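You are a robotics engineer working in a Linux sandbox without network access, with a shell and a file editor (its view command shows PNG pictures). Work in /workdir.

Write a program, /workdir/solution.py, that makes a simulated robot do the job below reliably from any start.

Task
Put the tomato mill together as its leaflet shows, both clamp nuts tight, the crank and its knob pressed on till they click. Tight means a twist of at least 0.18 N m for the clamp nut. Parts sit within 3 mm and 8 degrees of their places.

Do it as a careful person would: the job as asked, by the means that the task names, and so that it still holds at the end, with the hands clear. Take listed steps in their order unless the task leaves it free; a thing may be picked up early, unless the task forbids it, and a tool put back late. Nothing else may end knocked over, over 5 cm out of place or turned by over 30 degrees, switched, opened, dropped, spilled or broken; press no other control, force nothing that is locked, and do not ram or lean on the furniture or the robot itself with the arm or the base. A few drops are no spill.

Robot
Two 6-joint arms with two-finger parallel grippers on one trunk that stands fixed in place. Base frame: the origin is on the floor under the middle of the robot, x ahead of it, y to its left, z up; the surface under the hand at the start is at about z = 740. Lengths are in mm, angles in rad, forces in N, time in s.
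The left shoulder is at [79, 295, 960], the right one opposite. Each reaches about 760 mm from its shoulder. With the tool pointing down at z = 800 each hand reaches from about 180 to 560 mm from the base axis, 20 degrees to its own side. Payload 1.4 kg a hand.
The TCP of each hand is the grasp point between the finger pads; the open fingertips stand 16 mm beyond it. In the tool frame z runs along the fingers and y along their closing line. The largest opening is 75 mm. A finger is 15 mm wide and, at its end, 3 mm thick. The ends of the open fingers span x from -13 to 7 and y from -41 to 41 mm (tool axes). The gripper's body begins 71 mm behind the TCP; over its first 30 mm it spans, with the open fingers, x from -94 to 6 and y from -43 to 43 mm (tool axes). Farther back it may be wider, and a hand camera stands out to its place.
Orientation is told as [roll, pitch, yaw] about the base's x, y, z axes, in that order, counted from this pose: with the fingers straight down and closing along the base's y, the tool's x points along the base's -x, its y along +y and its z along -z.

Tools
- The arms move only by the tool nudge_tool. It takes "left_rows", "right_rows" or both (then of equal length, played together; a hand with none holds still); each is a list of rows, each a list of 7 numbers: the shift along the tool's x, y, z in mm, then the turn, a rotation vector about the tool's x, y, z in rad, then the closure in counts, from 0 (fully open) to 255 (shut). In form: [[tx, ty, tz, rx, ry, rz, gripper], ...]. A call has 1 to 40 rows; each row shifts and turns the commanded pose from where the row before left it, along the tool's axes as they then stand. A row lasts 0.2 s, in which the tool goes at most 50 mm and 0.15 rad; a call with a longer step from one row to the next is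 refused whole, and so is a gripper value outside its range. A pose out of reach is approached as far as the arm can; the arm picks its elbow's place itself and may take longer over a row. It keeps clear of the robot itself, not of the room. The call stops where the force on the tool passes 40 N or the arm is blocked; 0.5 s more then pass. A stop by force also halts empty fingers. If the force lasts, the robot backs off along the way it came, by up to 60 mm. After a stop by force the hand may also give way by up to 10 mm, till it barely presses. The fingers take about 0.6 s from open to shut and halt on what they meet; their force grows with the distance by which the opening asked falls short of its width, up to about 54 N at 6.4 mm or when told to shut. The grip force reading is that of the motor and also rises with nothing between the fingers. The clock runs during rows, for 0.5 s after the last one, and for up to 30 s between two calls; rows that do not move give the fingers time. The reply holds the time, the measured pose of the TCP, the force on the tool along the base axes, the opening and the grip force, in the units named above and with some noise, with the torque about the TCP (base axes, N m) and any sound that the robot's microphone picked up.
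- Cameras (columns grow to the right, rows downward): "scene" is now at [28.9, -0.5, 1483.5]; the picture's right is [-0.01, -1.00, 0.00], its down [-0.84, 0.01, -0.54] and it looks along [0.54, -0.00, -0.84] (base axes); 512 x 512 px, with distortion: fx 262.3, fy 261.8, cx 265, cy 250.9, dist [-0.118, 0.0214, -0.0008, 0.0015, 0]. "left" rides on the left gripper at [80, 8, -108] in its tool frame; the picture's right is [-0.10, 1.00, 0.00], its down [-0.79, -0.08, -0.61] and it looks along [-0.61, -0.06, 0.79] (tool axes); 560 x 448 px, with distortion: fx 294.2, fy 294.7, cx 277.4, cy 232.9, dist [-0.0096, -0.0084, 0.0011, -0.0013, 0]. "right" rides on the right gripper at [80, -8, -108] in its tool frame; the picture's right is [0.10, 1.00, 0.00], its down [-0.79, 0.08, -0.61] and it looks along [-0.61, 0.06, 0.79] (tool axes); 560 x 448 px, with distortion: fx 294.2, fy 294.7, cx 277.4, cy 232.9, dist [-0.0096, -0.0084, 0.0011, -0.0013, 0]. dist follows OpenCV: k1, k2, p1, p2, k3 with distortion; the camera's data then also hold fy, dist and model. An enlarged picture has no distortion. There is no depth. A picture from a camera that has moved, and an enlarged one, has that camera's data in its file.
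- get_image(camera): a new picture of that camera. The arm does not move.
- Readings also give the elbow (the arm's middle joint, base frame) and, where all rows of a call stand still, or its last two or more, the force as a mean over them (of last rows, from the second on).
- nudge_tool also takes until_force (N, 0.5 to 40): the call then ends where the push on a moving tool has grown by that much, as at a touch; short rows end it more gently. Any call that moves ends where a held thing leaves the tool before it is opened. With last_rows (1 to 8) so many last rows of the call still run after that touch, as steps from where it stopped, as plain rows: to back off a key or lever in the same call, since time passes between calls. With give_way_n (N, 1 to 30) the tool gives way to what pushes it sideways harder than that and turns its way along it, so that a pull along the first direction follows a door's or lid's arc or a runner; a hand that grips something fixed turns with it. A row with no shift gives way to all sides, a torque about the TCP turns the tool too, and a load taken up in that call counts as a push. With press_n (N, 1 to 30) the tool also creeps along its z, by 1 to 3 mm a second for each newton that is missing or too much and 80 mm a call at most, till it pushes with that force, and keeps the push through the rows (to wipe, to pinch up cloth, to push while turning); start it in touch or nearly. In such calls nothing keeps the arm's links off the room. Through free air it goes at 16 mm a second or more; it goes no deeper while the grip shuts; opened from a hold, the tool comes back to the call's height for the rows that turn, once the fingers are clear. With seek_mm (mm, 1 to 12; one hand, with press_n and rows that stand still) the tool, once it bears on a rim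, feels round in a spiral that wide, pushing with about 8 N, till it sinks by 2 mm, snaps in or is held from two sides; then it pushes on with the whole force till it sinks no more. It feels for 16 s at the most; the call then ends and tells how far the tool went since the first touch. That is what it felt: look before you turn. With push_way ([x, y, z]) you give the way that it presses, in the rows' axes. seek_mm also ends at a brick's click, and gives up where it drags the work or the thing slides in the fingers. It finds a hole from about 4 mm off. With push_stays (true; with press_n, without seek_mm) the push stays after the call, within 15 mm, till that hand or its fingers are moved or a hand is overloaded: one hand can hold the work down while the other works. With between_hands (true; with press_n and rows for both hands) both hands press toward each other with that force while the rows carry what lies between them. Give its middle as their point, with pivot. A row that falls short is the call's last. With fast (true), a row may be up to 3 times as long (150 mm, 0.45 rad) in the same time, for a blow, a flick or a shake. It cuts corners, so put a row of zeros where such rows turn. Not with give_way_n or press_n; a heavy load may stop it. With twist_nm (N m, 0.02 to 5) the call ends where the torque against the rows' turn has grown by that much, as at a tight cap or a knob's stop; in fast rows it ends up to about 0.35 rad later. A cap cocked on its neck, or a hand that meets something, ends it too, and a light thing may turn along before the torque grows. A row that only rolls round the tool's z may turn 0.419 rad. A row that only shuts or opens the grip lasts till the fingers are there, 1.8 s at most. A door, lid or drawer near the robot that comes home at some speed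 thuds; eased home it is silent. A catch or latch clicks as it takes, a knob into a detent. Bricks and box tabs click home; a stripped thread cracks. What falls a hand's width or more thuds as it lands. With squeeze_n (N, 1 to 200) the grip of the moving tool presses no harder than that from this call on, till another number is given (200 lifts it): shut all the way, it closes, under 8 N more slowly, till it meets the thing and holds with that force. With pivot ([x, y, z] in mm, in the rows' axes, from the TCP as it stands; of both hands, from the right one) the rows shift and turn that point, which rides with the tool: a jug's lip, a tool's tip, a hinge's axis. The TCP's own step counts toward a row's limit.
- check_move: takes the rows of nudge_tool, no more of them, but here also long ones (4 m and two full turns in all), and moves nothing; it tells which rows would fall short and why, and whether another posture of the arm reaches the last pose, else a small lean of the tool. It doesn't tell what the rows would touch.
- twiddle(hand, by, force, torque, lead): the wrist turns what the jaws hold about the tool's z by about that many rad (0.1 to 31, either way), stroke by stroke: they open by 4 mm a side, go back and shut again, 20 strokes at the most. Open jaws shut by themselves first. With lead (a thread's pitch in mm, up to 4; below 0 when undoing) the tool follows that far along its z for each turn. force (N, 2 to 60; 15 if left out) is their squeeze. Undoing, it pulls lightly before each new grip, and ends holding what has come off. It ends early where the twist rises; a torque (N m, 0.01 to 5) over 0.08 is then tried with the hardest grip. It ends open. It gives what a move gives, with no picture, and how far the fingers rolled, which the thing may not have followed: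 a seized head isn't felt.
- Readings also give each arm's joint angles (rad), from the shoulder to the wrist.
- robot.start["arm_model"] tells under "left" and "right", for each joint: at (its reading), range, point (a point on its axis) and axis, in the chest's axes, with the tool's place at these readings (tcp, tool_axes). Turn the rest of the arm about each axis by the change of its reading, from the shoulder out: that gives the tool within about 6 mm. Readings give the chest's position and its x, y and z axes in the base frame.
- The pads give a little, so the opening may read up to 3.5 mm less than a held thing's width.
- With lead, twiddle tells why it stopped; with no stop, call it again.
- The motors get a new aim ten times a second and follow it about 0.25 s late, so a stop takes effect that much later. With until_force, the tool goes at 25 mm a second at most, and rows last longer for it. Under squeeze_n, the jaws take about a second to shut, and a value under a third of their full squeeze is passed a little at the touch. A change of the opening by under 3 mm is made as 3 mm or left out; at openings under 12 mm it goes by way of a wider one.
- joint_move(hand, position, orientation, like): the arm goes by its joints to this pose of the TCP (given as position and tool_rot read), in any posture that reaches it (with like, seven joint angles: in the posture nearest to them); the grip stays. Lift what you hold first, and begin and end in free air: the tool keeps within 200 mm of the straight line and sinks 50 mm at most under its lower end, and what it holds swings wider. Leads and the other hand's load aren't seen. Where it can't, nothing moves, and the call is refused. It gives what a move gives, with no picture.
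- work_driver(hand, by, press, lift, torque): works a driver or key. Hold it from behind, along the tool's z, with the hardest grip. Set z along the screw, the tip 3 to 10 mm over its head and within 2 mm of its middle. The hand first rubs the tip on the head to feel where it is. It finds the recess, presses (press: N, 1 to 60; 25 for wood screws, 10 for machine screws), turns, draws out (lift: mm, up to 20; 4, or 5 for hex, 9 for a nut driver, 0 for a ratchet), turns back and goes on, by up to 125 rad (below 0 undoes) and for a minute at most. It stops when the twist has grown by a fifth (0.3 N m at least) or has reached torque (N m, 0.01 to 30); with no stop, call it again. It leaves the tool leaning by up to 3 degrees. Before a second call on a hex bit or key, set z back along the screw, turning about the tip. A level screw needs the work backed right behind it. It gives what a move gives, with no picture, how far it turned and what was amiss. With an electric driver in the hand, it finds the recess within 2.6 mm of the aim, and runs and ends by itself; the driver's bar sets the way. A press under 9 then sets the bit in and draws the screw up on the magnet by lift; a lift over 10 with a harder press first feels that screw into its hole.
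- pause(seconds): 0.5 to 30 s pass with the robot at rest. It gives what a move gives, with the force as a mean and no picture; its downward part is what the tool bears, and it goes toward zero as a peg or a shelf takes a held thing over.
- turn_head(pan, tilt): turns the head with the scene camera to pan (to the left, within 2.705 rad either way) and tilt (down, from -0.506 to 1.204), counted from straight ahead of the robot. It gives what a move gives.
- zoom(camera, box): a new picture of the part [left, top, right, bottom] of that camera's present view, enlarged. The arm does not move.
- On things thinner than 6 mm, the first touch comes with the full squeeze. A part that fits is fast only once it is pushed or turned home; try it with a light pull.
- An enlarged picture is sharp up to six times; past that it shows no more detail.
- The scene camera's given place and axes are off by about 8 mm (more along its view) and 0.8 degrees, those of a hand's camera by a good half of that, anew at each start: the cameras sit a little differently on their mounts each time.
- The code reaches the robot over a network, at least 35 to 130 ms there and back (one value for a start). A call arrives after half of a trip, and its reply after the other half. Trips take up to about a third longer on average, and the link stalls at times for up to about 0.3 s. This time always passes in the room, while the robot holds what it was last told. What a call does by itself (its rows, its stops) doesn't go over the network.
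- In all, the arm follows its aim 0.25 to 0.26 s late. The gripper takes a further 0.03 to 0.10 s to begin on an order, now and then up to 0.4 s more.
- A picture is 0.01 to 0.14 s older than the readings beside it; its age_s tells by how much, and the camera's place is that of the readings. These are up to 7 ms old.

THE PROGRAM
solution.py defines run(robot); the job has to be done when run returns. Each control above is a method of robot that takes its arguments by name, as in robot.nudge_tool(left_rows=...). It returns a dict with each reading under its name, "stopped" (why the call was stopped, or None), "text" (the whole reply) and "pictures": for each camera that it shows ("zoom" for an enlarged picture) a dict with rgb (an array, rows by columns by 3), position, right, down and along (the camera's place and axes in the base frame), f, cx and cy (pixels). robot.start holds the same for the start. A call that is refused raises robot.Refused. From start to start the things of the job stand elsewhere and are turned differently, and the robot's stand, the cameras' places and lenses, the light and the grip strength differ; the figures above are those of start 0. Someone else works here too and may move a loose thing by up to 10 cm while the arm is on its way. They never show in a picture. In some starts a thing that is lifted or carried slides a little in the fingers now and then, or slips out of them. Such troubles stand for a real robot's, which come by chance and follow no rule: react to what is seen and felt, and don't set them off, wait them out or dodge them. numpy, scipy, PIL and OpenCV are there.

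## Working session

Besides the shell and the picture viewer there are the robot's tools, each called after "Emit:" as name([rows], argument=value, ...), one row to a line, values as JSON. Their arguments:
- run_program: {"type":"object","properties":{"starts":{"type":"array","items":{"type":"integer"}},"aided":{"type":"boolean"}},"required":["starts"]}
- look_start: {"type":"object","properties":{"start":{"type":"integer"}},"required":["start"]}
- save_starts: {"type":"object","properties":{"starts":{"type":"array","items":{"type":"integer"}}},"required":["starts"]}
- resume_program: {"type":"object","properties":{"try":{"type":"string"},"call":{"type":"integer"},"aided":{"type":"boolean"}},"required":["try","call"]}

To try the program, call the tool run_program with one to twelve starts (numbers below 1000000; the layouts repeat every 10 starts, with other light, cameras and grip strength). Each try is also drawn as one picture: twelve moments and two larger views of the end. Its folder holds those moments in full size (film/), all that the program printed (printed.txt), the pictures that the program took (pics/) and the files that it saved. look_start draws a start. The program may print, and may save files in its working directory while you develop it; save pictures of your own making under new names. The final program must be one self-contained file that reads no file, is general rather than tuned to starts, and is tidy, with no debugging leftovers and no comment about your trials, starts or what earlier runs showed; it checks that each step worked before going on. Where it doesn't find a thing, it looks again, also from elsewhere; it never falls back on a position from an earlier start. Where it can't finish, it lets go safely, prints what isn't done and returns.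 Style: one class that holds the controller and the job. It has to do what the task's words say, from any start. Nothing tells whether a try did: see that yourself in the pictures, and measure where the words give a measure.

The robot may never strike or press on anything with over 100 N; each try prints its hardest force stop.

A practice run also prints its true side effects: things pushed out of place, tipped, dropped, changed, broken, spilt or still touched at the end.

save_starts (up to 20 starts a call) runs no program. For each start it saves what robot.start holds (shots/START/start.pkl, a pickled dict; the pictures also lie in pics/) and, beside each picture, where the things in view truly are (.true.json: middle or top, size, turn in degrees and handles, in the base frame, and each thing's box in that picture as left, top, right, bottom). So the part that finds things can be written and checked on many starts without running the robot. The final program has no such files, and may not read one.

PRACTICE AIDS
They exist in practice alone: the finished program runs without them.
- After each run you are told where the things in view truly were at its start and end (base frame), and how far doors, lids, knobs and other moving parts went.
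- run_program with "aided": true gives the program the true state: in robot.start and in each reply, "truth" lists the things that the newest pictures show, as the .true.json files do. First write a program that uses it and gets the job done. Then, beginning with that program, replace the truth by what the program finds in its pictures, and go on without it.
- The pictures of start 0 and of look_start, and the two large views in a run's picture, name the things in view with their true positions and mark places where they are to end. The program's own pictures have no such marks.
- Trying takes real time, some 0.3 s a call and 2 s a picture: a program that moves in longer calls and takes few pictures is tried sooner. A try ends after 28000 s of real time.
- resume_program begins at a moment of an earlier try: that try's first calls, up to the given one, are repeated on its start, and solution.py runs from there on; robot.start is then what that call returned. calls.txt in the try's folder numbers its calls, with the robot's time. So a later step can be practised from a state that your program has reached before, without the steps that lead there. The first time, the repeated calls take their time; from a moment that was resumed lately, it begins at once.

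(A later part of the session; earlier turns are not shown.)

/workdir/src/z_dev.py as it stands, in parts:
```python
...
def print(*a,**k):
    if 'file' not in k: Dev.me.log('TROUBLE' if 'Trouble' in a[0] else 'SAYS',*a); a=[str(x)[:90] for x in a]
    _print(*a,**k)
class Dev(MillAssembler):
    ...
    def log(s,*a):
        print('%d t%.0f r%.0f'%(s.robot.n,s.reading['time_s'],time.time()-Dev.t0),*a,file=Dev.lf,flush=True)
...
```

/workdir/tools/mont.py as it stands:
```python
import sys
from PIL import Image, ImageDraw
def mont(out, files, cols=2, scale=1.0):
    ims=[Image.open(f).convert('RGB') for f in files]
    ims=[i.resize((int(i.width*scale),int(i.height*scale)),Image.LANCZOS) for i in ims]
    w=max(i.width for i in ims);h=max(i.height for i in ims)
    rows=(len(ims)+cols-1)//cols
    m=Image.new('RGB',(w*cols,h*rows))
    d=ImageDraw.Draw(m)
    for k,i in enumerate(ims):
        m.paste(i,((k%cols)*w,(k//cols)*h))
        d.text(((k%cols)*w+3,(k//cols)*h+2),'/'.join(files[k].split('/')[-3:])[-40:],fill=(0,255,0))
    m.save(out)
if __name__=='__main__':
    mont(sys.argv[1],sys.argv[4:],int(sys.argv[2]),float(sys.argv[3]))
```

Emit:
run_program(starts=[40,41,42,43,44,45,46,47,48,49], aided=true)

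```text
start 40: the program ran to its end; ended at 674 s after 368 calls; force stops 0; side effects: none; picture: runs/027_start40/film.png
truly, at the start (base frame, mm): tomato mill bowl middle [571.0, 99.0, 805.0], turned -87.0 degrees; sieve disc middle [446.0, -146.0, 751.0], turned 96.0 degrees; mill paddle middle [654.0, -129.0, 789.0], turned 101.0 degrees; bridge bar middle [514.0, -254.0, 754.0], turned 5.0 degrees; bearing bush middle [421.0, -44.0, 748.0], turned 143.0 degrees; clamp nut middle [367.0, 111.0, 747.0], turned -132.0 degrees; clamp nut middle [289.0, 160.0, 747.0], turned -60.0 degrees; mill crank middle [288.0, 251.0, 753.0], turned -73.0 degrees; crank knob middle [387.0, 245.0, 760.0], turned -6.0 degrees; wooden rest middle [514.0, -254.0, 746.0], turned 5.0 degrees; mozzarella slice middle [457.0, 378.0, 754.0], turned -90.0 degrees; sausage slice middle [523.0, 378.0, 754.0], turned -53.0 degrees; mozzarella slice middle [460.0, 442.0, 754.0], turned 90.0 degrees
truly, at the end (base frame, mm): tomato mill bowl middle [440.0, 6.0, 805.0], turned -178.0 degrees; sieve disc middle [389.0, 4.0, 794.0], turned 117.0 degrees; mill paddle middle [389.0, 4.0, 834.0], turned -178.0 degrees; bridge bar middle [389.0, 5.0, 855.0], turned 92.0 degrees; bearing bush middle [389.0, 4.0, 858.0], turned -143.0 degrees; clamp nut middle [392.0, -92.0, 871.0], turned 116.0 degrees; clamp nut middle [387.0, 102.0, 871.0], turned -163.0 degrees; mill crank middle [337.0, 276.0, 749.0], turned 81.0 degrees; crank knob middle [387.0, 245.0, 760.0], turned -6.0 degrees; mozzarella slice middle [460.0, 442.0, 754.0], turned 90.0 degrees; mozzarella slice middle [457.0, 378.0, 754.0], turned -90.0 degrees; tomato half middle [526.0, 442.0, 756.0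], turned 127.0 degrees; sausage slice middle [523.0, 378.0, 754.0], turned -53.0 degrees; prep board middle [557.0, 410.0, 744.0], turned -90.0 degrees; tomato half middle [592.0, 442.0, 756.0], turned 164.0 degrees; wooden rest middle [514.0, -254.0, 746.0], turned 5.0 degrees
Trouble: the left hand was stopped in row 27 (left hand): the held thing left the tool; th
Trouble: the left hand was stopped in row 6 (left hand): the held thing left the tool; the
Trouble: there is no way to bring the crank within reach.
Trouble: there is no way to bring the crank within reach.
Trouble: there is no way to bring the crank within reach.
Trouble: there is no way to bring the crank within reach.
Trouble: there is no way to bring the crank within reach.
Not fitted: crank, knob.

start 41: the program ran to its end; ended at 629 s after 446 calls; force stops 0; side effects: none; picture: runs/027_start41/film.png
truly, at the start (base frame, mm): tomato mill bowl middle [565.0, -22.0, 805.0], turned -88.0 degrees; sieve disc middle [353.0, -139.0, 751.0], turned 116.0 degrees; mill paddle middle [538.0, -247.0, 789.0], turned 84.0 degrees; bridge bar middle [568.0, -345.0, 754.0], turned 7.0 degrees; bearing bush middle [405.0, -15.0, 748.0], turned -21.0 degrees; clamp nut middle [656.0, 172.0, 747.0], turned 141.0 degrees; clamp nut middle [446.0, 154.0, 747.0], turned -166.0 degrees; mill crank middle [354.0, 222.0, 753.0], turned 169.0 degrees; crank knob middle [360.0, 104.0, 760.0], turned 58.0 degrees; mozzarella slice middle [457.0, 278.0, 754.0], turned -90.0 degrees; mozzarella slice middle [460.0, 342.0, 754.0], turned 90.0 degrees; sausage slice middle [523.0, 278.0, 754.0], turned -53.0 degrees
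truly, at the end (base frame, mm): tomato mill bowl middle [456.0, 13.0, 805.0], turned -176.0 degrees; sieve disc middle [404.0, 10.0, 794.0], turned 159.0 degrees; mill paddle middle [405.0, 11.0, 834.0], turned -178.0 degrees; bridge bar middle [405.0, 11.0, 855.0], turned 94.0 degrees; bearing bush middle [405.0, 11.0, 858.0], turned 23.0 degrees; clamp nut middle [399.0, 107.0, 871.0], turned 60.0 degrees; clamp nut middle [412.0, -87.0, 871.0], turned -3.0 degrees; mill crank middle [378.0, 9.0, 883.0], turned -177.0 degrees; crank knob middle [349.0, 7.0, 896.0], turned 1.0 degrees; mozzarella slice middle [460.0, 342.0, 754.0], turned 90.0 degrees; mozzarella slice middle [457.0, 278.0, 754.0], turned -90.0 degrees; tomato half middle [526.0, 342.0, 756.0], turned 127.0 degrees; sausage slice middle [523.0, 278.0, 754.0], turned -53.0 degrees; pizza base middle [557.0, 565.0, 761.0], turned -90.0 degrees; round board middle [557.0, 565.0, 746.0], turned 90.0 degrees; wooden rest middle [568.0, -345.0, 746.0], turned 7.0 degrees
The tomato mill is assembled.

start 42: the program ran to its end; ended at 722 s after 459 calls; force stops 0; side effects: none; picture: runs/027_start42/film.png
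truly, at the start (base frame, mm): tomato mill bowl middle [588.0, -84.0, 805.0], turned -86.0 degrees; sieve disc middle [398.0, -287.0, 751.0], turned 98.0 degrees; mill paddle middle [599.0, -290.0, 789.0], turned -1.0 degrees; bridge bar middle [542.0, -385.0, 754.0], turned -1.0 degrees; bearing bush middle [378.0, -44.0, 748.0], turned 45.0 degrees; clamp nut middle [309.0, -75.0, 747.0], turned 28.0 degrees; clamp nut middle [475.0, 127.0, 747.0], turned 161.0 degrees; mill crank middle [618.0, 133.0, 753.0], turned -30.0 degrees; crank knob middle [374.0, 198.0, 760.0], turned 27.0 degrees; mozzarella slice middle [457.0, 228.0, 754.0], turned -90.0 degrees; mozzarella slice middle [460.0, 292.0, 754.0], turned 90.0 degrees; wooden rest middle [542.0, -385.0, 746.0], turned -1.0 degrees; tomato half middle [526.0, 292.0, 756.0], turned 127.0 degrees; prep board middle [557.0, 260.0, 744.0], turned -90.0 degrees
truly, at the end (base frame, mm): tomato mill bowl middle [459.0, 4.0, 805.0], turned -180.0 degrees; sieve disc middle [409.0, 3.0, 794.0], turned 127.0 degrees; mill paddle middle [409.0, 2.0, 834.0], turned 1.0 degrees; bridge bar middle [409.0, 3.0, 855.0], turned 90.0 degrees; bearing bush middle [409.0, 2.0, 858.0], turned 4.0 degrees; clamp nut middle [409.0, -93.0, 871.0], turned -35.0 degrees; clamp nut middle [409.0, 101.0, 871.0], turned 90.0 degrees; mill crank middle [375.0, 333.0, 753.0], turned -79.0 degrees; crank knob middle [374.0, 198.0, 760.0], turned 27.0 degrees; mozzarella slice middle [460.0, 292.0, 754.0], turned 90.0 degrees; wooden rest middle [542.0, -385.0, 746.0], turned -1.0 degrees; mozzarella slice middle [457.0, 228.0, 754.0], turned -90.0 degrees; pizza base middle [557.0, 515.0, 761.0], turned -90.0 degrees; tomato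 half middle [526.0, 292.0, 756.0], turned 127.0 degrees; round board middle [557.0, 515.0, 746.0], turned 90.0 degrees; sausage slice middle [523.0, 228.0, 754.0], turned -53.0 degrees
Trouble: the disc isn't where it was.
Trouble: the right hand was stopped in row 5 (right hand): the held thing left the tool; t
Trouble: the crank doesn't sit in the fingers as it should.
Trouble: the bowl isn't where it was.
Trouble: the bowl isn't where it was.
Trouble: the bowl isn't where it was.
Trouble: the bowl isn't where it was.
Trouble: the bowl isn't where it was.
Not fitted: crank, knob.

start 43: the program ran to its end; ended at 657 s after 449 calls; force stops 0; side effects: seasons mozzarella0 was pushed out of place; picture: runs/027_start43/film.png
truly, at the start (base frame, mm): tomato mill bowl middle [582.0, 24.0, 805.0], turned -90.0 degrees; sieve disc middle [356.0, -114.0, 751.0], turned -100.0 degrees; mill paddle middle [651.0, -195.0, 789.0], turned 110.0 degrees; bridge bar middle [456.0, -231.0, 754.0], turned -6.0 degrees; bearing bush middle [392.0, 41.0, 748.0], turned 104.0 degrees; clamp nut middle [420.0, -17.0, 747.0], turned 80.0 degrees; clamp nut middle [503.0, 220.0, 747.0], turned -34.0 degrees; mill crank middle [579.0, 225.0, 753.0], turned -80.0 degrees; crank knob middle [410.0, 213.0, 760.0], turned 64.0 degrees; wooden rest middle [456.0, -231.0, 746.0], turned -6.0 degrees; mozzarella slice middle [510.0, 392.0, 754.0], turned 90.0 degrees; mozzarella slice middle [507.0, 328.0, 754.0], turned -90.0 degrees; tomato half middle [576.0, 392.0, 756.0], turned 127.0 degrees
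truly, at the end (base frame, mm): tomato mill bowl middle [453.0, 2.0, 805.0], turned -179.0 degrees; sieve disc middle [402.0, 1.0, 794.0], turned -87.0 degrees; mill paddle middle [402.0, 0.0, 834.0], turned -177.0 degrees; bridge bar middle [402.0, 0.0, 855.0], turned 91.0 degrees; bearing bush middle [402.0, 0.0, 858.0], turned 74.0 degrees; clamp nut middle [405.0, -96.0, 871.0], turned -81.0 degrees; clamp nut middle [400.0, 98.0, 871.0], turned -120.0 degrees; mill crank middle [375.0, 1.0, 883.0], turned 179.0 degrees; crank knob middle [346.0, 1.0, 896.0], turned 26.0 degrees; mozzarella slice middle [460.0, 371.0, 751.0], turned -134.0 degrees; mozzarella slice middle [510.0, 392.0, 754.0], turned 90.0 degrees; wooden rest middle [456.0, -231.0, 746.0], turned -6.0 degrees; tomato half middle [576.0, 392.0, 756.0], turned 127.0 degrees; sausage slice middle [573.0, 328.0, 754.0], turned -53.0 degrees; prep board middle [607.0, 360.0, 744.0], turned -90.0 degrees
The tomato mill is assembled.

start 44: the program ran to its end; ended at 651 s after 460 calls; force stops 0; side effects: none; picture: runs/027_start44/film.png
truly, at the start (base frame, mm): tomato mill bowl middle [513.0, 34.0, 805.0], turned -88.0 degrees; sieve disc middle [336.0, -206.0, 751.0], turned 138.0 degrees; mill paddle middle [559.0, -204.0, 789.0], turned 93.0 degrees; bridge bar middle [625.0, -310.0, 754.0], turned 11.0 degrees; bearing bush middle [362.0, 132.0, 748.0], turned 27.0 degrees; clamp nut middle [261.0, 101.0, 747.0], turned 179.0 degrees; clamp nut middle [329.0, -12.0, 747.0], turned 25.0 degrees; mill crank middle [530.0, 234.0, 753.0], turned 95.0 degrees; crank knob middle [425.0, 242.0, 760.0], turned 149.0 degrees; mozzarella slice middle [457.0,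 328.0, 754.0], turned -90.0 degrees; sausage slice middle [523.0, 328.0, 754.0], turned -53.0 degrees; mozzarella slice middle [460.0, 392.0, 754.0], turned 90.0 degrees
truly, at the end (base frame, mm): tomato mill bowl middle [440.0, 7.0, 805.0], turned -179.0 degrees; sieve disc middle [391.0, 6.0, 794.0], turned 159.0 degrees; mill paddle middle [391.0, 6.0, 834.0], turned 177.0 degrees; bridge bar middle [389.0, 7.0, 855.0], turned 91.0 degrees; bearing bush middle [390.0, 6.0, 858.0], turned 24.0 degrees; clamp nut middle [388.0, 103.0, 871.0], turned -144.0 degrees; clamp nut middle [392.0, -91.0, 871.0], turned -74.0 degrees; mill crank middle [363.0, 5.0, 883.0], turned -177.0 degrees; crank knob middle [335.0, 3.0, 896.0], turned 110.0 degrees; mozzarella slice middle [460.0, 392.0, 754.0], turned 90.0 degrees; mozzarella slice middle [457.0, 328.0, 754.0], turned -90.0 degrees; tomato half middle [526.0, 392.0, 756.0], turned 127.0 degrees; sausage slice middle [523.0, 328.0, 754.0], turned -53.0 degrees; prep board middle [557.0, 360.0, 744.0], turned -90.0 degrees; tomato half middle [592.0, 392.0, 756.0], turned 164.0 degrees; pizza base middle [557.0, 615.0, 761.0], turned -90.0 degrees
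The tomato mill is assembled.

start 45: the program ran to its end; ended at 579 s after 380 calls; force stops 0; side effects: none; picture: runs/027_start45/film.png
truly, at the start (base frame, mm): tomato mill bowl middle [582.0, 74.0, 805.0], turned -90.0 degrees; sieve disc middle [497.0, -145.0, 751.0], turned -3.0 degrees; mill paddle middle [642.0, -142.0, 789.0], turned 105.0 degrees; bridge bar middle [528.0, -260.0, 754.0], turned 12.0 degrees; bearing bush middle [326.0, 221.0, 748.0], turned 157.0 degrees; clamp nut middle [426.0, -23.0, 747.0], turned -63.0 degrees; clamp nut middle [554.0, 261.0, 747.0], turned 21.0 degrees; mill crank middle [321.0, 142.0, 753.0], turned 41.0 degrees; crank knob middle [435.0, 239.0, 760.0], turned 33.0 degrees; wooden rest middle [528.0, -260.0, 746.0], turned 12.0 degrees; mozzarella slice middle [507.0, 378.0, 754.0], turned -90.0 degrees; mozzarella slice middle [510.0, 442.0, 754.0], turned 90.0 degrees; sausage slice middle [573.0, 378.0, 754.0], turned -53.0 degrees; tomato half middle [576.0, 442.0, 756.0], turned 127.0 degrees; prep board middle [607.0, 410.0, 744.0], turned -90.0 degrees; sausage slice middle [639.0, 378.0, 754.0], turned -16.0 degrees
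truly, at the end (base frame, mm): tomato mill bowl middle [451.0, 14.0, 805.0], turned -177.0 degrees; sieve disc middle [400.0, 11.0, 794.0], turned 19.0 degrees; mill paddle middle [400.0, 11.0, 834.0], turned -177.0 degrees; bridge bar middle [400.0, 11.0, 855.0], turned 93.0 degrees; bearing bush middle [400.0, 11.0, 858.0], turned 141.0 degrees; clamp nut middle [406.0, -86.0, 871.0], turned -128.0 degrees; clamp nut middle [396.0, 108.0, 871.0], turned 37.0 degrees; mill crank middle [373.0, 9.0, 883.0], turned -175.0 degrees; crank knob middle [345.0, 7.0, 896.0], turned -4.0 degrees; mozzarella slice middle [510.0, 442.0, 754.0], turned 90.0 degrees; mozzarella slice middle [507.0, 378.0, 754.0], turned -90.0 degrees; tomato half middle [576.0, 442.0, 756.0], turned 127.0 degrees; sausage slice middle [573.0, 378.0, 754.0], turned -53.0 degrees; wooden rest middle [528.0, -260.0, 746.0], turned 12.0 degrees; prep board middle [607.0, 410.0, 744.0], turned -90.0 degrees
Trouble: the nut isn't where it was.
The tomato mill is assembled.

start 46: the program ran to its end; ended at 705 s after 491 calls; force stops 0; side effects: none; picture: runs/027_start46/film.png
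truly, at the start (base frame, mm): tomato mill bowl middle [561.0, -27.0, 805.0], turned -91.0 degrees; sieve disc middle [321.0, -267.0, 751.0], turned 54.0 degrees; mill paddle middle [579.0, -245.0, 789.0], turned -15.0 degrees; bridge bar middle [554.0, -357.0, 754.0], turned 7.0 degrees; bearing bush middle [374.0, -96.0, 748.0], turned 47.0 degrees; clamp nut middle [433.0, 182.0, 747.0], turned -14.0 degrees; clamp nut middle [331.0, 168.0, 747.0], turned 14.0 degrees; mill crank middle [549.0, 189.0, 753.0], turned 138.0 degrees; crank knob middle [361.0, 38.0, 760.0], turned -49.0 degrees; mozzarella slice middle [457.0, 278.0, 754.0], turned -90.0 degrees; mozzarella slice middle [460.0, 342.0, 754.0], turned 90.0 degrees; sausage slice middle [523.0, 278.0, 754.0], turned -53.0 degrees; wooden rest middle [554.0, -357.0, 746.0], turned 7.0 degrees
truly, at the end (base frame, mm): tomato mill bowl middle [450.0, 6.0, 805.0], turned -178.0 degrees; sieve disc middle [399.0, 6.0, 794.0], turned 76.0 degrees; mill paddle middle [399.0, 6.0, 834.0], turned 2.0 degrees; bridge bar middle [398.0, 6.0, 855.0], turned 92.0 degrees; bearing bush middle [399.0, 6.0, 858.0], turned 37.0 degrees; clamp nut middle [396.0, 102.0, 871.0], turned -81.0 degrees; clamp nut middle [402.0, -92.0, 871.0], turned 145.0 degrees; mill crank middle [372.0, 5.0, 883.0], turned -178.0 degrees; crank knob middle [343.0, 4.0, 896.0], turned -88.0 degrees; mozzarella slice middle [460.0, 342.0, 754.0], turned 90.0 degrees; mozzarella slice middle [457.0, 278.0, 754.0], turned -90.0 degrees; tomato half middle [526.0, 342.0, 756.0], turned 127.0 degrees; sausage slice middle [523.0, 278.0, 754.0], turned -53.0 degrees; pizza base middle [557.0, 565.0, 761.0], turned -90.0 degrees; wooden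 rest middle [554.0, -357.0, 746.0], turned 7.0 degrees; round board middle [557.0, 565.0, 746.0], turned 90.0 degrees
The tomato mill is assembled.

start 47: the program ran to its end; ended at 612 s after 438 calls; force stops 0; side effects: none; picture: runs/027_start47/film.png
truly, at the start (base frame, mm): tomato mill bowl middle [532.0, 74.0, 805.0], turned -90.0 degrees; sieve disc middle [460.0, -149.0, 751.0], turned 1.0 degrees; mill paddle middle [594.0, -140.0, 789.0], turned 94.0 degrees; bridge bar middle [503.0, -265.0, 754.0], turned -6.0 degrees; bearing bush middle [330.0, 104.0, 748.0], turned -74.0 degrees; clamp nut middle [645.0, 276.0, 747.0], turned -99.0 degrees; clamp nut middle [575.0, 254.0, 747.0], turned 171.0 degrees; mill crank middle [464.0, 294.0, 753.0], turned -28.0 degrees; crank knob middle [375.0, 231.0, 760.0], turned 8.0 degrees; wooden rest middle [503.0, -265.0, 746.0], turned -6.0 degrees; mozzarella slice middle [457.0, 378.0, 754.0], turned -90.0 degrees; mozzarella slice middle [460.0, 442.0, 754.0], turned 90.0 degrees; sausage slice middle [523.0, 378.0, 754.0], turned -53.0 degrees; tomato half middle [526.0, 442.0, 756.0], turned 127.0 degrees; prep board middle [557.0, 410.0, 744.0], turned -90.0 degrees; sausage slice middle [589.0, 378.0, 754.0], turned -16.0 degrees
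truly, at the end (base frame, mm): tomato mill bowl middle [461.0, 0.0, 805.0], turned -179.0 degrees; sieve disc middle [411.0, 0.0, 794.0], turned 13.0 degrees; mill paddle middle [411.0, 0.0, 834.0], turned -178.0 degrees; bridge bar middle [410.0, -1.0, 855.0], turned 91.0 degrees; bearing bush middle [411.0, 0.0, 858.0], turned -70.0 degrees; clamp nut middle [408.0, 96.0, 871.0], turned 179.0 degrees; clamp nut middle [413.0, -98.0, 871.0], turned 38.0 degrees; mill crank middle [384.0, -1.0, 883.0], turned -178.0 degrees; crank knob middle [355.0, -2.0, 896.0], turned -30.0 degrees; mozzarella slice middle [460.0, 442.0, 754.0], turned 90.0 degrees; mozzarella slice middle [457.0, 378.0, 754.0], turned -90.0 degrees; tomato half middle [526.0, 442.0, 756.0], turned 127.0 degrees; sausage slice middle [523.0, 378.0, 754.0], turned -53.0 degrees; prep board middle [557.0, 410.0, 744.0], turned -90.0 degrees; wooden rest middle [503.0, -265.0, 746.0], turned -6.0 degrees; tomato half middle [592.0, 442.0, 756.0], turned 164.0 degrees
The tomato mill is assembled.

start 48: the program ran to its end; ended at 982 s after 668 calls; force stops 0; side effects: none; picture: runs/027_start48/film.png
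truly, at the start (base frame, mm): tomato mill bowl middle [546.0, 24.0, 805.0], turned -98.0 degrees; sieve disc middle [305.0, -207.0, 751.0], turned 6.0 degrees; mill paddle middle [651.0, -219.0, 789.0], turned -1.0 degrees; bridge bar middle [500.0, -315.0, 754.0], turned -10.0 degrees; bearing bush middle [367.0, 46.0, 748.0], turned 6.0 degrees; clamp nut middle [349.0, 98.0, 747.0], turned 57.0 degrees; clamp nut middle [382.0, -113.0, 747.0], turned -53.0 degrees; mill crank middle [603.0, 228.0, 753.0], turned -39.0 degrees; crank knob middle [269.0, 97.0, 760.0], turned -65.0 degrees; mozzarella slice middle [457.0, 328.0, 754.0], turned -90.0 degrees; wooden rest middle [500.0, -315.0, 746.0], turned -10.0 degrees; sausage slice middle [523.0, 328.0, 754.0], turned -53.0 degrees; mozzarella slice middle [460.0, 392.0, 754.0], turned 90.0 degrees
truly, at the end (base frame, mm): tomato mill bowl middle [452.0, 4.0, 805.0], turned -178.0 degrees; sieve disc middle [401.0, 3.0, 794.0], turned 11.0 degrees; mill paddle middle [401.0, 2.0, 834.0], turned -2.0 degrees; bridge bar middle [401.0, 1.0, 855.0], turned 92.0 degrees; bearing bush middle [401.0, 2.0, 858.0], turned 75.0 degrees; clamp nut middle [399.0, 99.0, 871.0], turned 25.0 degrees; clamp nut middle [405.0, -95.0, 871.0], turned -44.0 degrees; mill crank middle [374.0, 1.0, 883.0], turned -177.0 degrees; crank knob middle [345.0, -1.0, 896.0], turned -82.0 degrees; mozzarella slice middle [460.0, 392.0, 754.0], turned 90.0 degrees; mozzarella slice middle [457.0, 328.0, 754.0], turned -90.0 degrees; tomato half middle [526.0, 392.0, 756.0], turned 127.0 degrees; wooden rest middle [500.0, -315.0, 746.0], turned -10.0 degrees; sausage slice middle [523.0, 328.0, 754.0], turned -53.0 degrees; prep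 board middle [557.0, 360.0, 744.0], turned -90.0 degrees; tomato half middle [592.0, 392.0, 756.0], turned 164.0 degrees
Trouble: the bush won't go down to its seat.
Trouble: the bush won't go down to its seat.
The tomato mill is assembled.

start 49: the program ran to its end; ended at 728 s after 445 calls; force stops 0; side effects: none; picture: runs/027_start49/film.png
truly, at the start (base frame, mm): tomato mill bowl middle [532.0, 24.0, 805.0], turned -90.0 degrees; sieve disc middle [343.0, -8.0, 751.0], turned -178.0 degrees; mill paddle middle [525.0, -206.0, 789.0], turned -8.0 degrees; bridge bar middle [496.0, -324.0, 754.0], turned -3.0 degrees; bearing bush middle [388.0, 170.0, 748.0], turned -128.0 degrees; clamp nut middle [624.0, 254.0, 747.0], turned 15.0 degrees; clamp nut middle [339.0, 222.0, 747.0], turned -80.0 degrees; mill crank middle [463.0, 213.0, 753.0], turned -29.0 degrees; crank knob middle [622.0, -160.0, 760.0], turned -121.0 degrees; mozzarella slice middle [457.0, 328.0, 754.0], turned -90.0 degrees; wooden rest middle [496.0, -324.0, 746.0], turned -3.0 degrees; sausage slice middle [523.0, 328.0, 754.0], turned -53.0 degrees; mozzarella slice middle [460.0, 392.0, 754.0], turned 90.0 degrees
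truly, at the end (base frame, mm): tomato mill bowl middle [457.0, 6.0, 805.0], turned -178.0 degrees; sieve disc middle [405.0, 4.0, 794.0], turned 144.0 degrees; mill paddle middle [406.0, 5.0, 834.0], turned 2.0 degrees; bridge bar middle [405.0, 4.0, 855.0], turned 92.0 degrees; bearing bush middle [405.0, 5.0, 858.0], turned 52.0 degrees; clamp nut middle [403.0, 101.0, 871.0], turned -64.0 degrees; clamp nut middle [410.0, -93.0, 871.0], turned 117.0 degrees; mill crank middle [467.0, 217.0, 753.0], turned -18.0 degrees; crank knob middle [622.0, -160.0, 760.0], turned -121.0 degrees; mozzarella slice middle [460.0, 392.0, 754.0], turned 90.0 degrees; mozzarella slice middle [457.0, 328.0, 754.0], turned -90.0 degrees; tomato half middle [526.0, 392.0, 756.0], turned 127.0 degrees; wooden rest middle [496.0, -324.0, 746.0], turned -3.0 degrees; sausage slice middle [523.0, 328.0, 754.0], turned -53.0 degrees; prep board middle [557.0, 360.0, 744.0], turned -90.0 degrees; tomato half middle [592.0, 392.0, 756.0], turned 164.0 degrees
Trouble: the right hand was stopped in row 5 (right hand): the held thing left the tool; t
Trouble: the crank doesn't sit in the fingers as it should.
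Trouble: the bowl isn't where it was.
Trouble: the bowl isn't where it was.
Trouble: the bowl isn't where it was.
Trouble: the bowl isn't where it was.
Trouble: the bowl isn't where it was.
Not fitted: crank, knob.
```

```bash
cd /workdir; cat > tools/t <<'EOF'
#!/usr/bin/env python3
# tools/t RUN : very compact summary
import sys,glob,re
for d in sorted(glob.glob(f'/workdir/runs/{sys.argv[1]}*')):
    o=[]
    for l in open(d+'/log.txt'):
        w=l.split()
        if len(w)<4: continue
        if w[3]=='PICK': o.append('| %s %s%s'%(w[0],w[4],re.search(r' (l)eft| (r)ight',l).group(0)[1].upper()))
        elif w[3]=='SUNK': o.append('%.0f'%float(re.search(r'height (\S+)',l).group(1)))
        elif w[3]=='STIR': o.append('s'+w[4]+('+' if w[5]=='True' else '-'))
        elif w[3]=='PULL' and w[4]=='from': o.append('| %s PULL'%w[0])
        elif w[3]=='IN': o.append('ok'+(' %s'%w[-1] if float(w[-1])>1 else ''))
        elif w[3]=='TROUBLE': o.append('!!%s %s!!'%(w[0],'SLIP' if 'left the tool' in l else ' '.join(w[5:])[:50]))
        elif 'torque grew' in l: o.append('T')
        elif "'heard'" in l and 'left the tool' not in l: o.append(re.search(r"'heard': '([^']*)",l).group(1))
        elif w[3]=='STATE' and w[4]=='end': o.append('END %s %s'%(w[1],w[2]))
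    print(d.split('/')[-1],' '.join(o))
EOF
chmod +x tools/t; tools/t 027
```

```text
027_start40 | 42 nutL | 56 bushR | 72 discL !!81 SLIP!! | 92 PULL | 106 discL 0 ok | 132 paddleR -2 ok | 166 barR -0 ok | 202 bushR 32 s3- 18 s1+ -0 ok | 256 nutL 5 ok | 286 nutR 6 ok | 317 crankL !!327 SLIP!! !!338 there is no way to bring the crank within reach.!! !!345 there is no way to bring the crank within reach.!! !!352 there is no way to bring the crank within reach.!! !!359 there is no way to bring the crank within reach.!! !!366 there is no way to bring the crank within reach.!! END t519 r1284
027_start41 | 42 discR | 59 knobL | 75 bushR | 101 PULL | 115 discR 0 ok | 145 paddleR 0 ok | 179 barR 16 s1+ -1 ok | 219 bushL 23 s1+ 2 s1- ok | 262 nutL | 277 nutR 11 s1+ 5 ok | 311 nutL | 327 nutL 6 ok | 357 crankL 1 snap ok | 399 knobR 0 snap ok END t628 r1165
027_start42 | 42 nutR | 60 bushL | 83 PULL | 94 PULL | 106 discR !!110 the disc isn't where it was.!! | 121 discR 0 ok | 150 paddleR !!159 SLIP!! | 170 paddleR -1 ok | 203 barR -1 ok | 245 bushR 19 s1+ 8 s1+ 2 s1- ok | 282 nutR 6 ok | 316 nutL 13 s1+ 6 ok | 347 crankL | 365 crankL !!377 the crank doesn't sit in the fingers as it should.!! | 394 PULL !!397 the bowl isn't where it was.!! | 408 PULL !!411 the bowl isn't where it was.!! | 422 PULL !!425 the bowl isn't where it was.!! | 436 PULL !!439 the bowl isn't where it was.!! | 450 PULL !!453 the bowl isn't where it was.!! END t722 r1337
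027_start43 | 42 discL | 57 bushR | 76 nutR | 101 PULL | 114 discL -0 ok | 142 paddleR 19 s1+ -2 ok | 182 barR -1 ok | 219 bushR 20 s1+ 8 s1+ 2 s1- ok | 259 nutR 11 s1+ 5 ok | 293 nutL 13 s3+ 7 ok | 332 crankL | 350 crankL 14 s3- 2 snap ok | 408 knobL 0 snap ok END t657 r1220
027_start44 | 42 nutR | 60 bushL | 83 PULL | 94 discR 0 ok | 122 paddleR -0 ok | 154 barR -1 ok | 190 bushL 36 s3- 36 s3+ 12 s3+ 4 s3- 12 s3- 20 s1+ 1 ok | 291 nutL 11 s1+ 6 ok | 324 nutR 6 ok | 356 crankL 1 snap ok | 398 knobL 20 s3- 1 snap ok END t651 r1290
027_start45 | 42 nutL | 67 PULL | 81 discR -1 ok | 109 paddleR -1 ok | 142 barR -2 ok | 175 bushL 32 s1+ 7 s2+ -0 ok | 214 nutR !!218 the nut isn't where it was.!! | 229 nutR 11 s3+ 5 ok | 265 nutL 12 s1+ 6 ok | 300 crankL 1 snap ok | 336 knobL 0 snap ok END t579 r1083
027_start46 | 42 knobL | 60 bushR | 85 PULL | 96 discR -0 ok | 125 paddleR -0 ok | 152 barR 16 s3- 16 s3- 16 s3- 16 s3- 16 s3- 0 ok | 265 bushL 15 s1+ 8 s2+ 2 s1- ok | 309 nutL 7 ok | 343 nutL | 359 nutR 7 ok | 386 crankL | 405 crankL 2 snap ok | 442 knobR 22 s3+ 2 snap ok END t705 r1358
027_start47 | 42 discR | 67 PULL | 81 discR -0 ok | 111 paddleR 0 ok | 143 barR 16 s1+ -1 ok | 183 bushL 1 ok | 219 nutL | 235 nutR 11 s3- 11 s3- 11 s3+ 5 ok | 304 nutL | 323 nutL 6 ok | 354 crankL 1 snap ok | 393 knobL 2 snap ok END t612 r1163
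027_start48 | 42 nutL | 57 bushL | 72 nutR | 98 PULL | 108 discR 0 ok | 136 paddleR -0 ok | 171 barR -0 ok | 210 bushL 20 s1+ 4 s3- 8 s2+ 3 s3- 8 s3+ 20 s1+ 9 s1+ 3 s3- 8 s3- 8 s3- !!316 the bush won't go down to its seat.!! | 333 bushL 19 s1+ 4 s3- 3 s3- 8 s1+ 3 s3- 19 s1+ 3 s3- 8 s3- 8 s3- 8 s3- !!453 the bush won't go down to its seat.!! | 470 bushL 3 s1- ok | 506 nutL 5 ok | 541 nutR 6 ok | 575 crankL 14 s3+ 2 snap ok | 621 knobR 1 snap ok END t982 r2103
027_start49 | 42 discR | 64 PULL | 75 discR -1 ok | 106 paddleR -1 ok | 137 barR !!145 SLIP!! | 156 barR 8 s1+ -1 ok | 198 bushL 8 s2+ 2 s1- ok | 238 nutL | 253 nutR 11 s3- 4 ok | 298 nutL | 317 nutL 11 s1+ 5 ok | 349 crankL !!363 the crank doesn't sit in the fingers as it should.!! | 380 PULL !!383 the bowl isn't where it was.!! | 394 PULL !!397 the bowl isn't where it was.!! | 408 PULL !!411 the bowl isn't where it was.!! | 422 PULL !!425 the bowl isn't where it was.!! | 436 PULL !!439 the bowl isn't where it was.!! END t728 r1319
```

```bash
cd /workdir
for s in 42 49; do grep -E "SURVEY|fit crank|hold change|fit bowl" runs/027_start$s/log.txt | awk '$1>360 && $1<396' | grep -v "share 0.[012]. n1[0-9][0-9]$" | cut -c1-120 | head -12; done; python3 tools/fits.py 027_start42 376-377 389 392 s=380 c=4; cp tmp/a.png tmp/b.png;  python3 tools/fits.py 027_start49 362-363 375 378 s=380 c=4; python3 tools/mont.py tmp/a.png 1 1 tmp/b.png tmp/a.png
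```

```text
368 t561 r1052   fit crank [363.7 360.9 740.0] y-69.8 l0.0 share 0.59 n194
377 t574 r1074   fit crank [5.2 -0.1 22.5] y-68.0 l163.9 share 0.33 n175
377 t574 r1074   hold change [0.00 0.00 0.00 0.00 0.00 0.00]
382 t582 r1090   fit crank [5.2 0.2 22.7] y-67.9 l164.3 share 0.33 n175
382 t582 r1090   hold change [0.00 0.00 0.00 0.00 0.00 0.00]
394 t590 r1124 SURVEY bowl [403.4 4.2 740.0] y-140.4 l0.0; disc [403.8 3.6 783.0] y-20.6 l0.0; paddle [403.6 4.0 786.0] 
363 t571 r1043   hold change [0.00 0.00 0.00 0.00 0.00 0.00]
368 t581 r1062   hold change [0.00 0.00 0.00 0.00 0.00 0.00]
380 t590 r1099 SURVEY bowl [402.8 3.1 740.0] y-139.5 l0.0; disc [402.7 2.6 783.0] y-49.5 l0.0; paddle [402.6 2.5 786.0] 
394 t614 r1152 SURVEY bowl [402.7 3.0 740.0] y-139.7 l0.0; disc [402.7 2.5 783.0] y-49.6 l0.0; paddle [402.5 2.4 786.0] 
```

View /workdir/tmp/a.png

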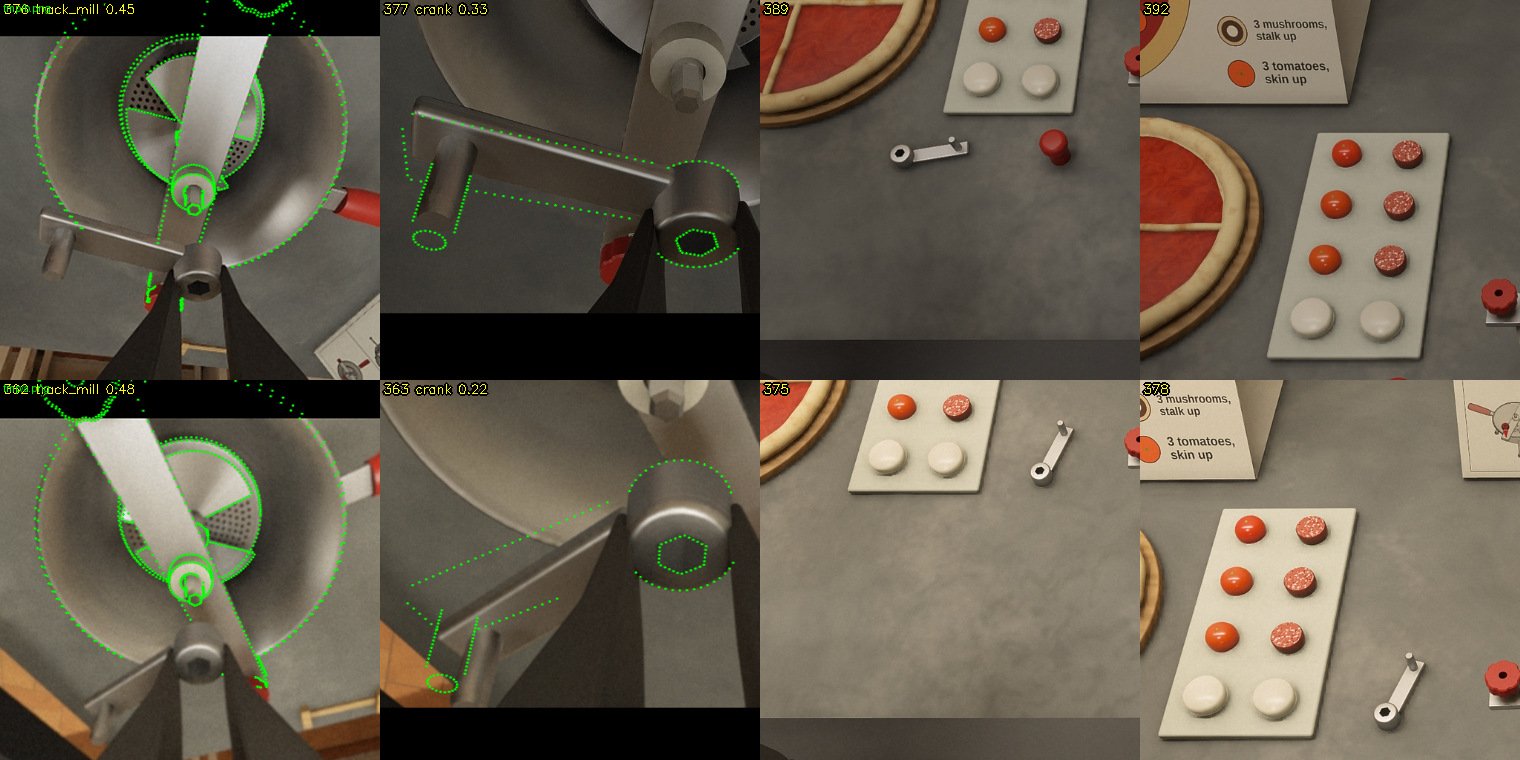

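```bash
cd /workdir && W=110 tools/l 027_start48 210 262 | sed 's/ Fm.*//; s/ t[0-9]* / /' | grep -v "mv1 " ; grep "^506.*TRUTH\|^317.*TRUTH" runs/027_start48/log.txt | cut -c1-260; python3 tools/fits.py 027_start48 220-275 s=380 c=4
```

```text
210 TRUTH bowl [452 4] y-178 t0 z[740 870]; bar [402 3] y92 t0 z[853 858];
210 STATE bar call 210
210 PICK bush left [419.7 258.7 740.0] y0.0 l0.0 tool [418.4 258.9 766.1] y-10.0 l15.0 goal [400.9 3.2 85
211 mv22 r [253.4 -449.7 1000.4] y-29.4 l0.4 lag [-3.4 -0.3 -0.4] F [-1.1 1.0 -1.8]
212 grip l [250.4 450.0 998.8] y29.9 l0.2 lag [-0.4 0.0 1.3] F [0.6 -0.1 0.2]
213 mv13 l [419.8 261.6 814.9] y-9.7 l15.2 lag [-1.4 -2.6 -0.8] F [-1.4 0.9 0.8]
214 learn (28, 0.08, '[0.01 0.66 -0.50 0.02 0.04 0.16]')
214 fit bush [420.3 257.5 740.0] y-0.0 l0.0 share 0.85 n126
215 mv3 l [419.5 256.9 780.1] y-10.2 l14.9 lag [-1.8 -1.1 -0.7] F [0.4 0.0 1.4]
216 mv2 l [419.4 257.4 767.4] y-10.0 l15.2 lag [-2.0 -0.8 -0.5] F [0.8 -0.2 1.3]
221 grip l [419.3 257.9 764.7] y-9.9 l15.0 lag [-0.9 0.6 2.4] F [-0.2 -1.0 -0.3]
222 mv4 l [416.4 258.0 787.5] y-9.9 l14.4 lag [2.0 0.4 4.6] F [0.1 -0.2 -1.4]
223 mv13 l [401.4 4.2 946.3] y-37.2 l15.0 lag [-1.3 -0.2 0.8] F [-1.3 2.4 0.0]
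224 fit track_mill [401.8 1.8 739.2] y-0.1 l0.0 share 0.50 n521
225 fit bush [6.3 0.0 22.6] y169.7 l165.1 share 0.77 n100
225 hold change [0.95 0.04 -1.52 -0.09 -0.01 -0.00]
225 fit hover [403.1 1.8 882.2] y0.0 l0.0 share 0.59 n41
225 fit hover [401.9 1.2 882.2] y0.0 l0.0 share 0.55 n112
226 mv3 l [404.3 1.0 919.3] y-37.4 l15.1 lag [-2.3 0.6 -1.8] F [2.6 -1.1 0.7]
227 mv2 l [402.8 3.3 906.6] y-37.5 l14.6 lag [-1.8 -1.0 1.2] F [-1.7 3.0 -1.3]
228 fit take_aim [403.3 3.1 848.7] y0.0 l0.0 share 0.65 n70
228 AIM change [0.22 1.26] height 34.5
236 SUNK bush height 19.5 miss [-0.4 -0.3 -19.5 0.2 0.3 0.1]
237 mv17 l [402.6 5.8 881.5] y-37.5 l13.5 lag [-3.3 1.3 0.3] F [3.5 -2.1 2.3]
238 STIR 1 True height 7.5
240 SUNK bush height 3.7 miss [-0.9 -1.0 -3.7 -0.3 -0.4 -0.1]
241 mv17 l [402.9 3.7 876.0] y-37.9 l14.7 lag [-5.4 3.0 -9.9] F [2.4 -1.8 4.2]
242 mv17 l [403.1 3.1 875.9] y-37.8 l14.7 lag [-5.6 3.6 -9.8] F [2.0 -1.6 4.6]
243 mv17 l [402.6 2.1 875.9] y-37.8 l14.9 lag [-5.1 4.6 -9.9] F [3.2 -1.4 3.6]
244 STIR 3 False height 3.8
245 mv2 l [403.0 3.2 881.7] y-37.4 l14.7 lag [-0.9 -0.8 3.2] F [-0.6 0.3 -0.7]
246 fit take_aim [403.8 2.0 848.7] y-0.0 l0.0 share 0.70 n35
246 AIM change [1.91 -0.44] height 9.5
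249 SUNK bush height 8.5 miss [0.3 -0.6 -8.5 -0.0 0.2 -0.2]
250 mv17 l [404.3 3.4 880.3] y-37.9 l14.5 lag [-4.8 2.7 -9.6] F [-2.9 3.6 2.4]
251 mv17 l [404.6 3.6 876.0] y-37.7 l14.1 lag [-5.0 2.5 -5.2] F [1.5 -0.6 1.4]
252 STIR 2 True height 4.0
253 SUNK bush height 3.3 miss [0.2 -1.1 -3.3 -0.5 -0.6 0.1]
254 mv17 l [403.2 2.4 875.3] y-37.9 l14.6 lag [-3.7 3.8 -9.6] F [-3.4 2.3 3.1]
255 mv17 l [404.6 3.9 875.8] y-37.8 l14.5 lag [-5.2 2.4 -10.1] F [1.8 -2.9 6.4]
256 mv17 l [403.6 2.7 875.4] y-37.9 l14.6 lag [-4.2 3.5 -9.7] F [0.7 0.3 3.7]
257 STIR 3 False height 4.1
258 mv2 l [404.1 2.8 881.3] y-37.8 l14.5 lag [-0.1 -0.9 3.9] F [-1.5 1.7 -1.0]
259 fit take_aim [404.1 2.4 848.7] y-0.0 l0.0 share 0.74 n35
259 AIM change [0.36 0.46] height 9.2
262 SUNK bush height 8.4 miss [0.1 -0.4 -8.4 -0.2 -0.1 0.1]
317 t520 r1119 TRUTH bowl [453 4] y-178 t0 z[740 870]; disc [403 3] y8 t0 z[783 806]; paddle [404 2] y-1 t2 z[784 886]; bar [403 2] y92 t0 z[853 858]; bush [405 0] y70 t0 z[902 919]; nut [342 198] y98 t0 z[740 755]; nut [420 -200] y-1 t0 z[740 755]; crank [603
506 t790 r1747 TRUTH bowl [453 4] y-178 t0 z[740 870]; bush [403 2] y70 t0 z[850 867];
```

View /workdir/tmp/a.png

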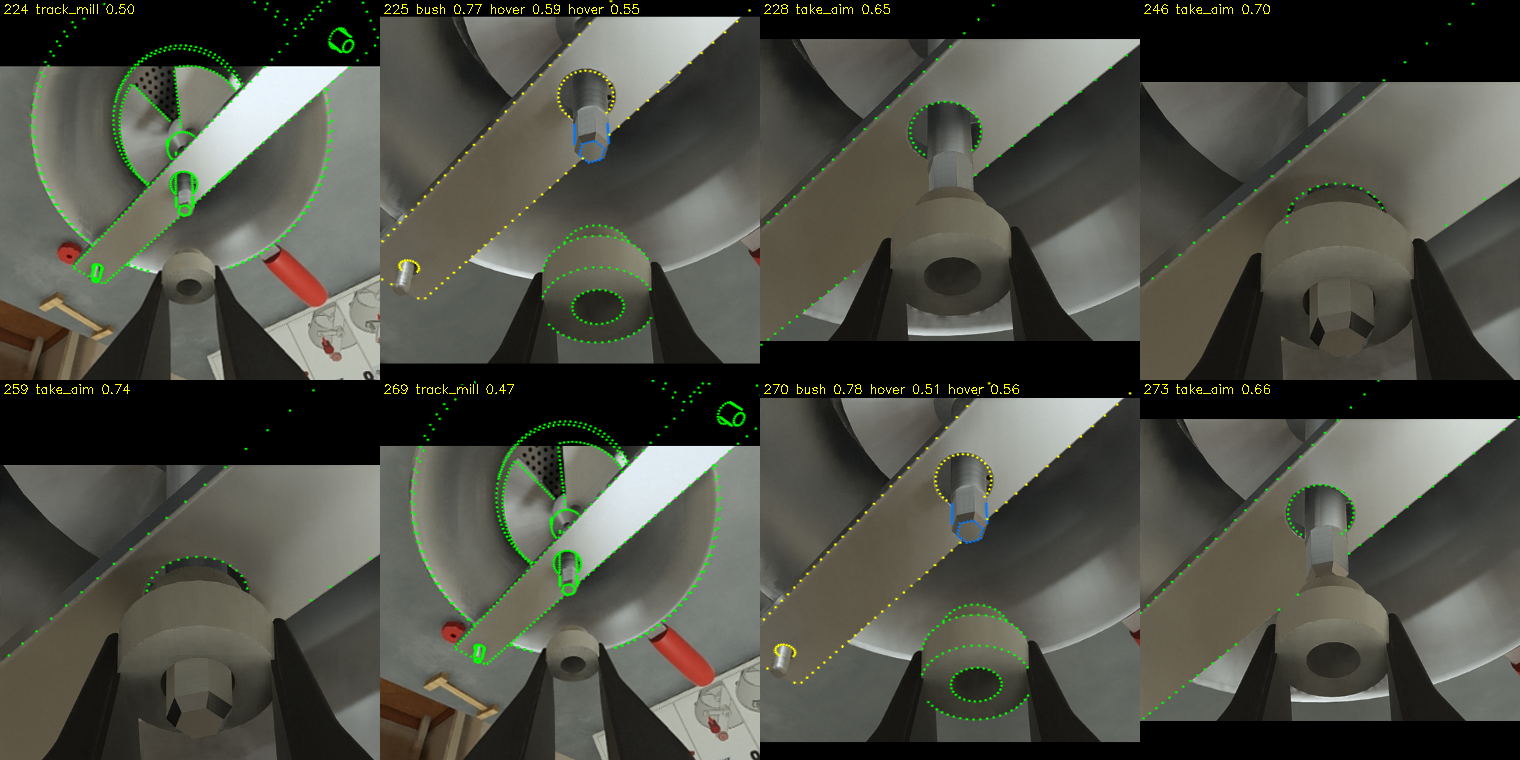

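```bash
cd /workdir && f(){ W=110 tools/l $1 $2 $3 | sed 's/ Fm.*//; s/ t[0-9]* / /' | grep -v "mv[0-9]* \|learn\|STATE\|PICK\|TRUTH"; }; f 027_start44 190 228; echo; f 027_start47 235 285;  python3 tools/fits.py 027_start44 200-220 s=380 c=4; cp tmp/a.png tmp/b.png;  python3 tools/fits.py 027_start47 246-270 s=380 c=4; python3 tools/mont.py tmp/a.png 1 1 tmp/b.png tmp/a.png
```

```text
192 grip l [250.2 450.3 999.7] y29.9 l0.3 lag [0.1 -0.4 0.6] F [0.4 -0.2 0.6]
194 fit bush [321.0 179.2 740.0] y-0.0 l0.0 share 0.89 n127
201 grip l [320.9 180.3 765.8] y-39.8 l15.0 lag [0.3 -1.0 0.1] F [0.8 0.3 -0.1]
204 fit track_mill [397.3 4.5 737.8] y0.0 l0.0 share 0.49 n563
205 fit bush [6.2 0.0 24.5] y139.3 l165.4 share 0.81 n105
205 hold change [0.24 0.01 -0.62 -0.00 -0.42 0.00]
205 fit hover [398.6 4.1 880.8] y-0.0 l0.0 share 0.60 n41
205 fit hover [397.6 4.1 880.8] y0.0 l0.0 share 0.45 n110
208 fit take_aim [399.5 3.2 847.3] y-0.0 l0.0 share 0.36 n71
208 AIM change [0.92 -0.95] height 37.3
214 SUNK bush height 36.4 miss [0.2 0.5 -36.4 0.1 -0.0 0.1]
218 STIR 3 False height 37.1
220 fit take_aim [400.0 4.5 847.3] y-0.0 l0.0 share 0.34 n80
220 AIM change [0.49 1.35] height 43.1

237 grip r [250.3 -449.6 999.9] y-29.7 l0.2 lag [-0.4 -0.9 0.6] F [0.7 0.2 0.0]
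239 fit nut [262.5 -79.9 740.0] y-24.9 l0.0 share 0.58 n181
243 grip r [262.4 -79.6 759.6] y105.2 l0.1 lag [-1.8 -1.8 -0.1] F [0.4 1.3 1.6]
246 fit track_mill [406.4 4.0 742.4] y-0.4 l0.0 share 0.50 n513
247 fit nut [-0.0 0.5 19.4] y-49.0 l179.9 share 0.70 n176
247 hold change [-0.29 0.47 -0.19 0.01 0.00 0.81]
247 fit hover [409.7 -93.2 872.4] y0.0 l0.0 share 0.51 n46
247 fit hover [410.4 -91.6 872.4] y0.0 l0.0 share 0.65 n45
250 fit take_aim [409.6 -95.0 859.9] y0.0 l0.0 share 0.50 n34
250 AIM change [-0.11 -1.84] height 16.4
257 SUNK nut 1 height 10.8 miss [-1.0 0.2 -10.8 -0.1 1.0 -0.0]
261 STIR 3 False height 11.3
263 fit take_aim [408.9 -95.7 859.9] y0.0 l0.0 share 0.58 n22
263 AIM change [-0.72 -0.67] height 16.7
273 SUNK nut 1 height 11.0 miss [0.1 -1.1 -11.0 -0.0 0.3 -0.1]
277 STIR 3 False height 11.2
279 fit take_aim [408.8 -94.4 859.9] y0.0 l0.0 share 0.44 n33
279 AIM change [-0.11 1.25] height 18.3
```

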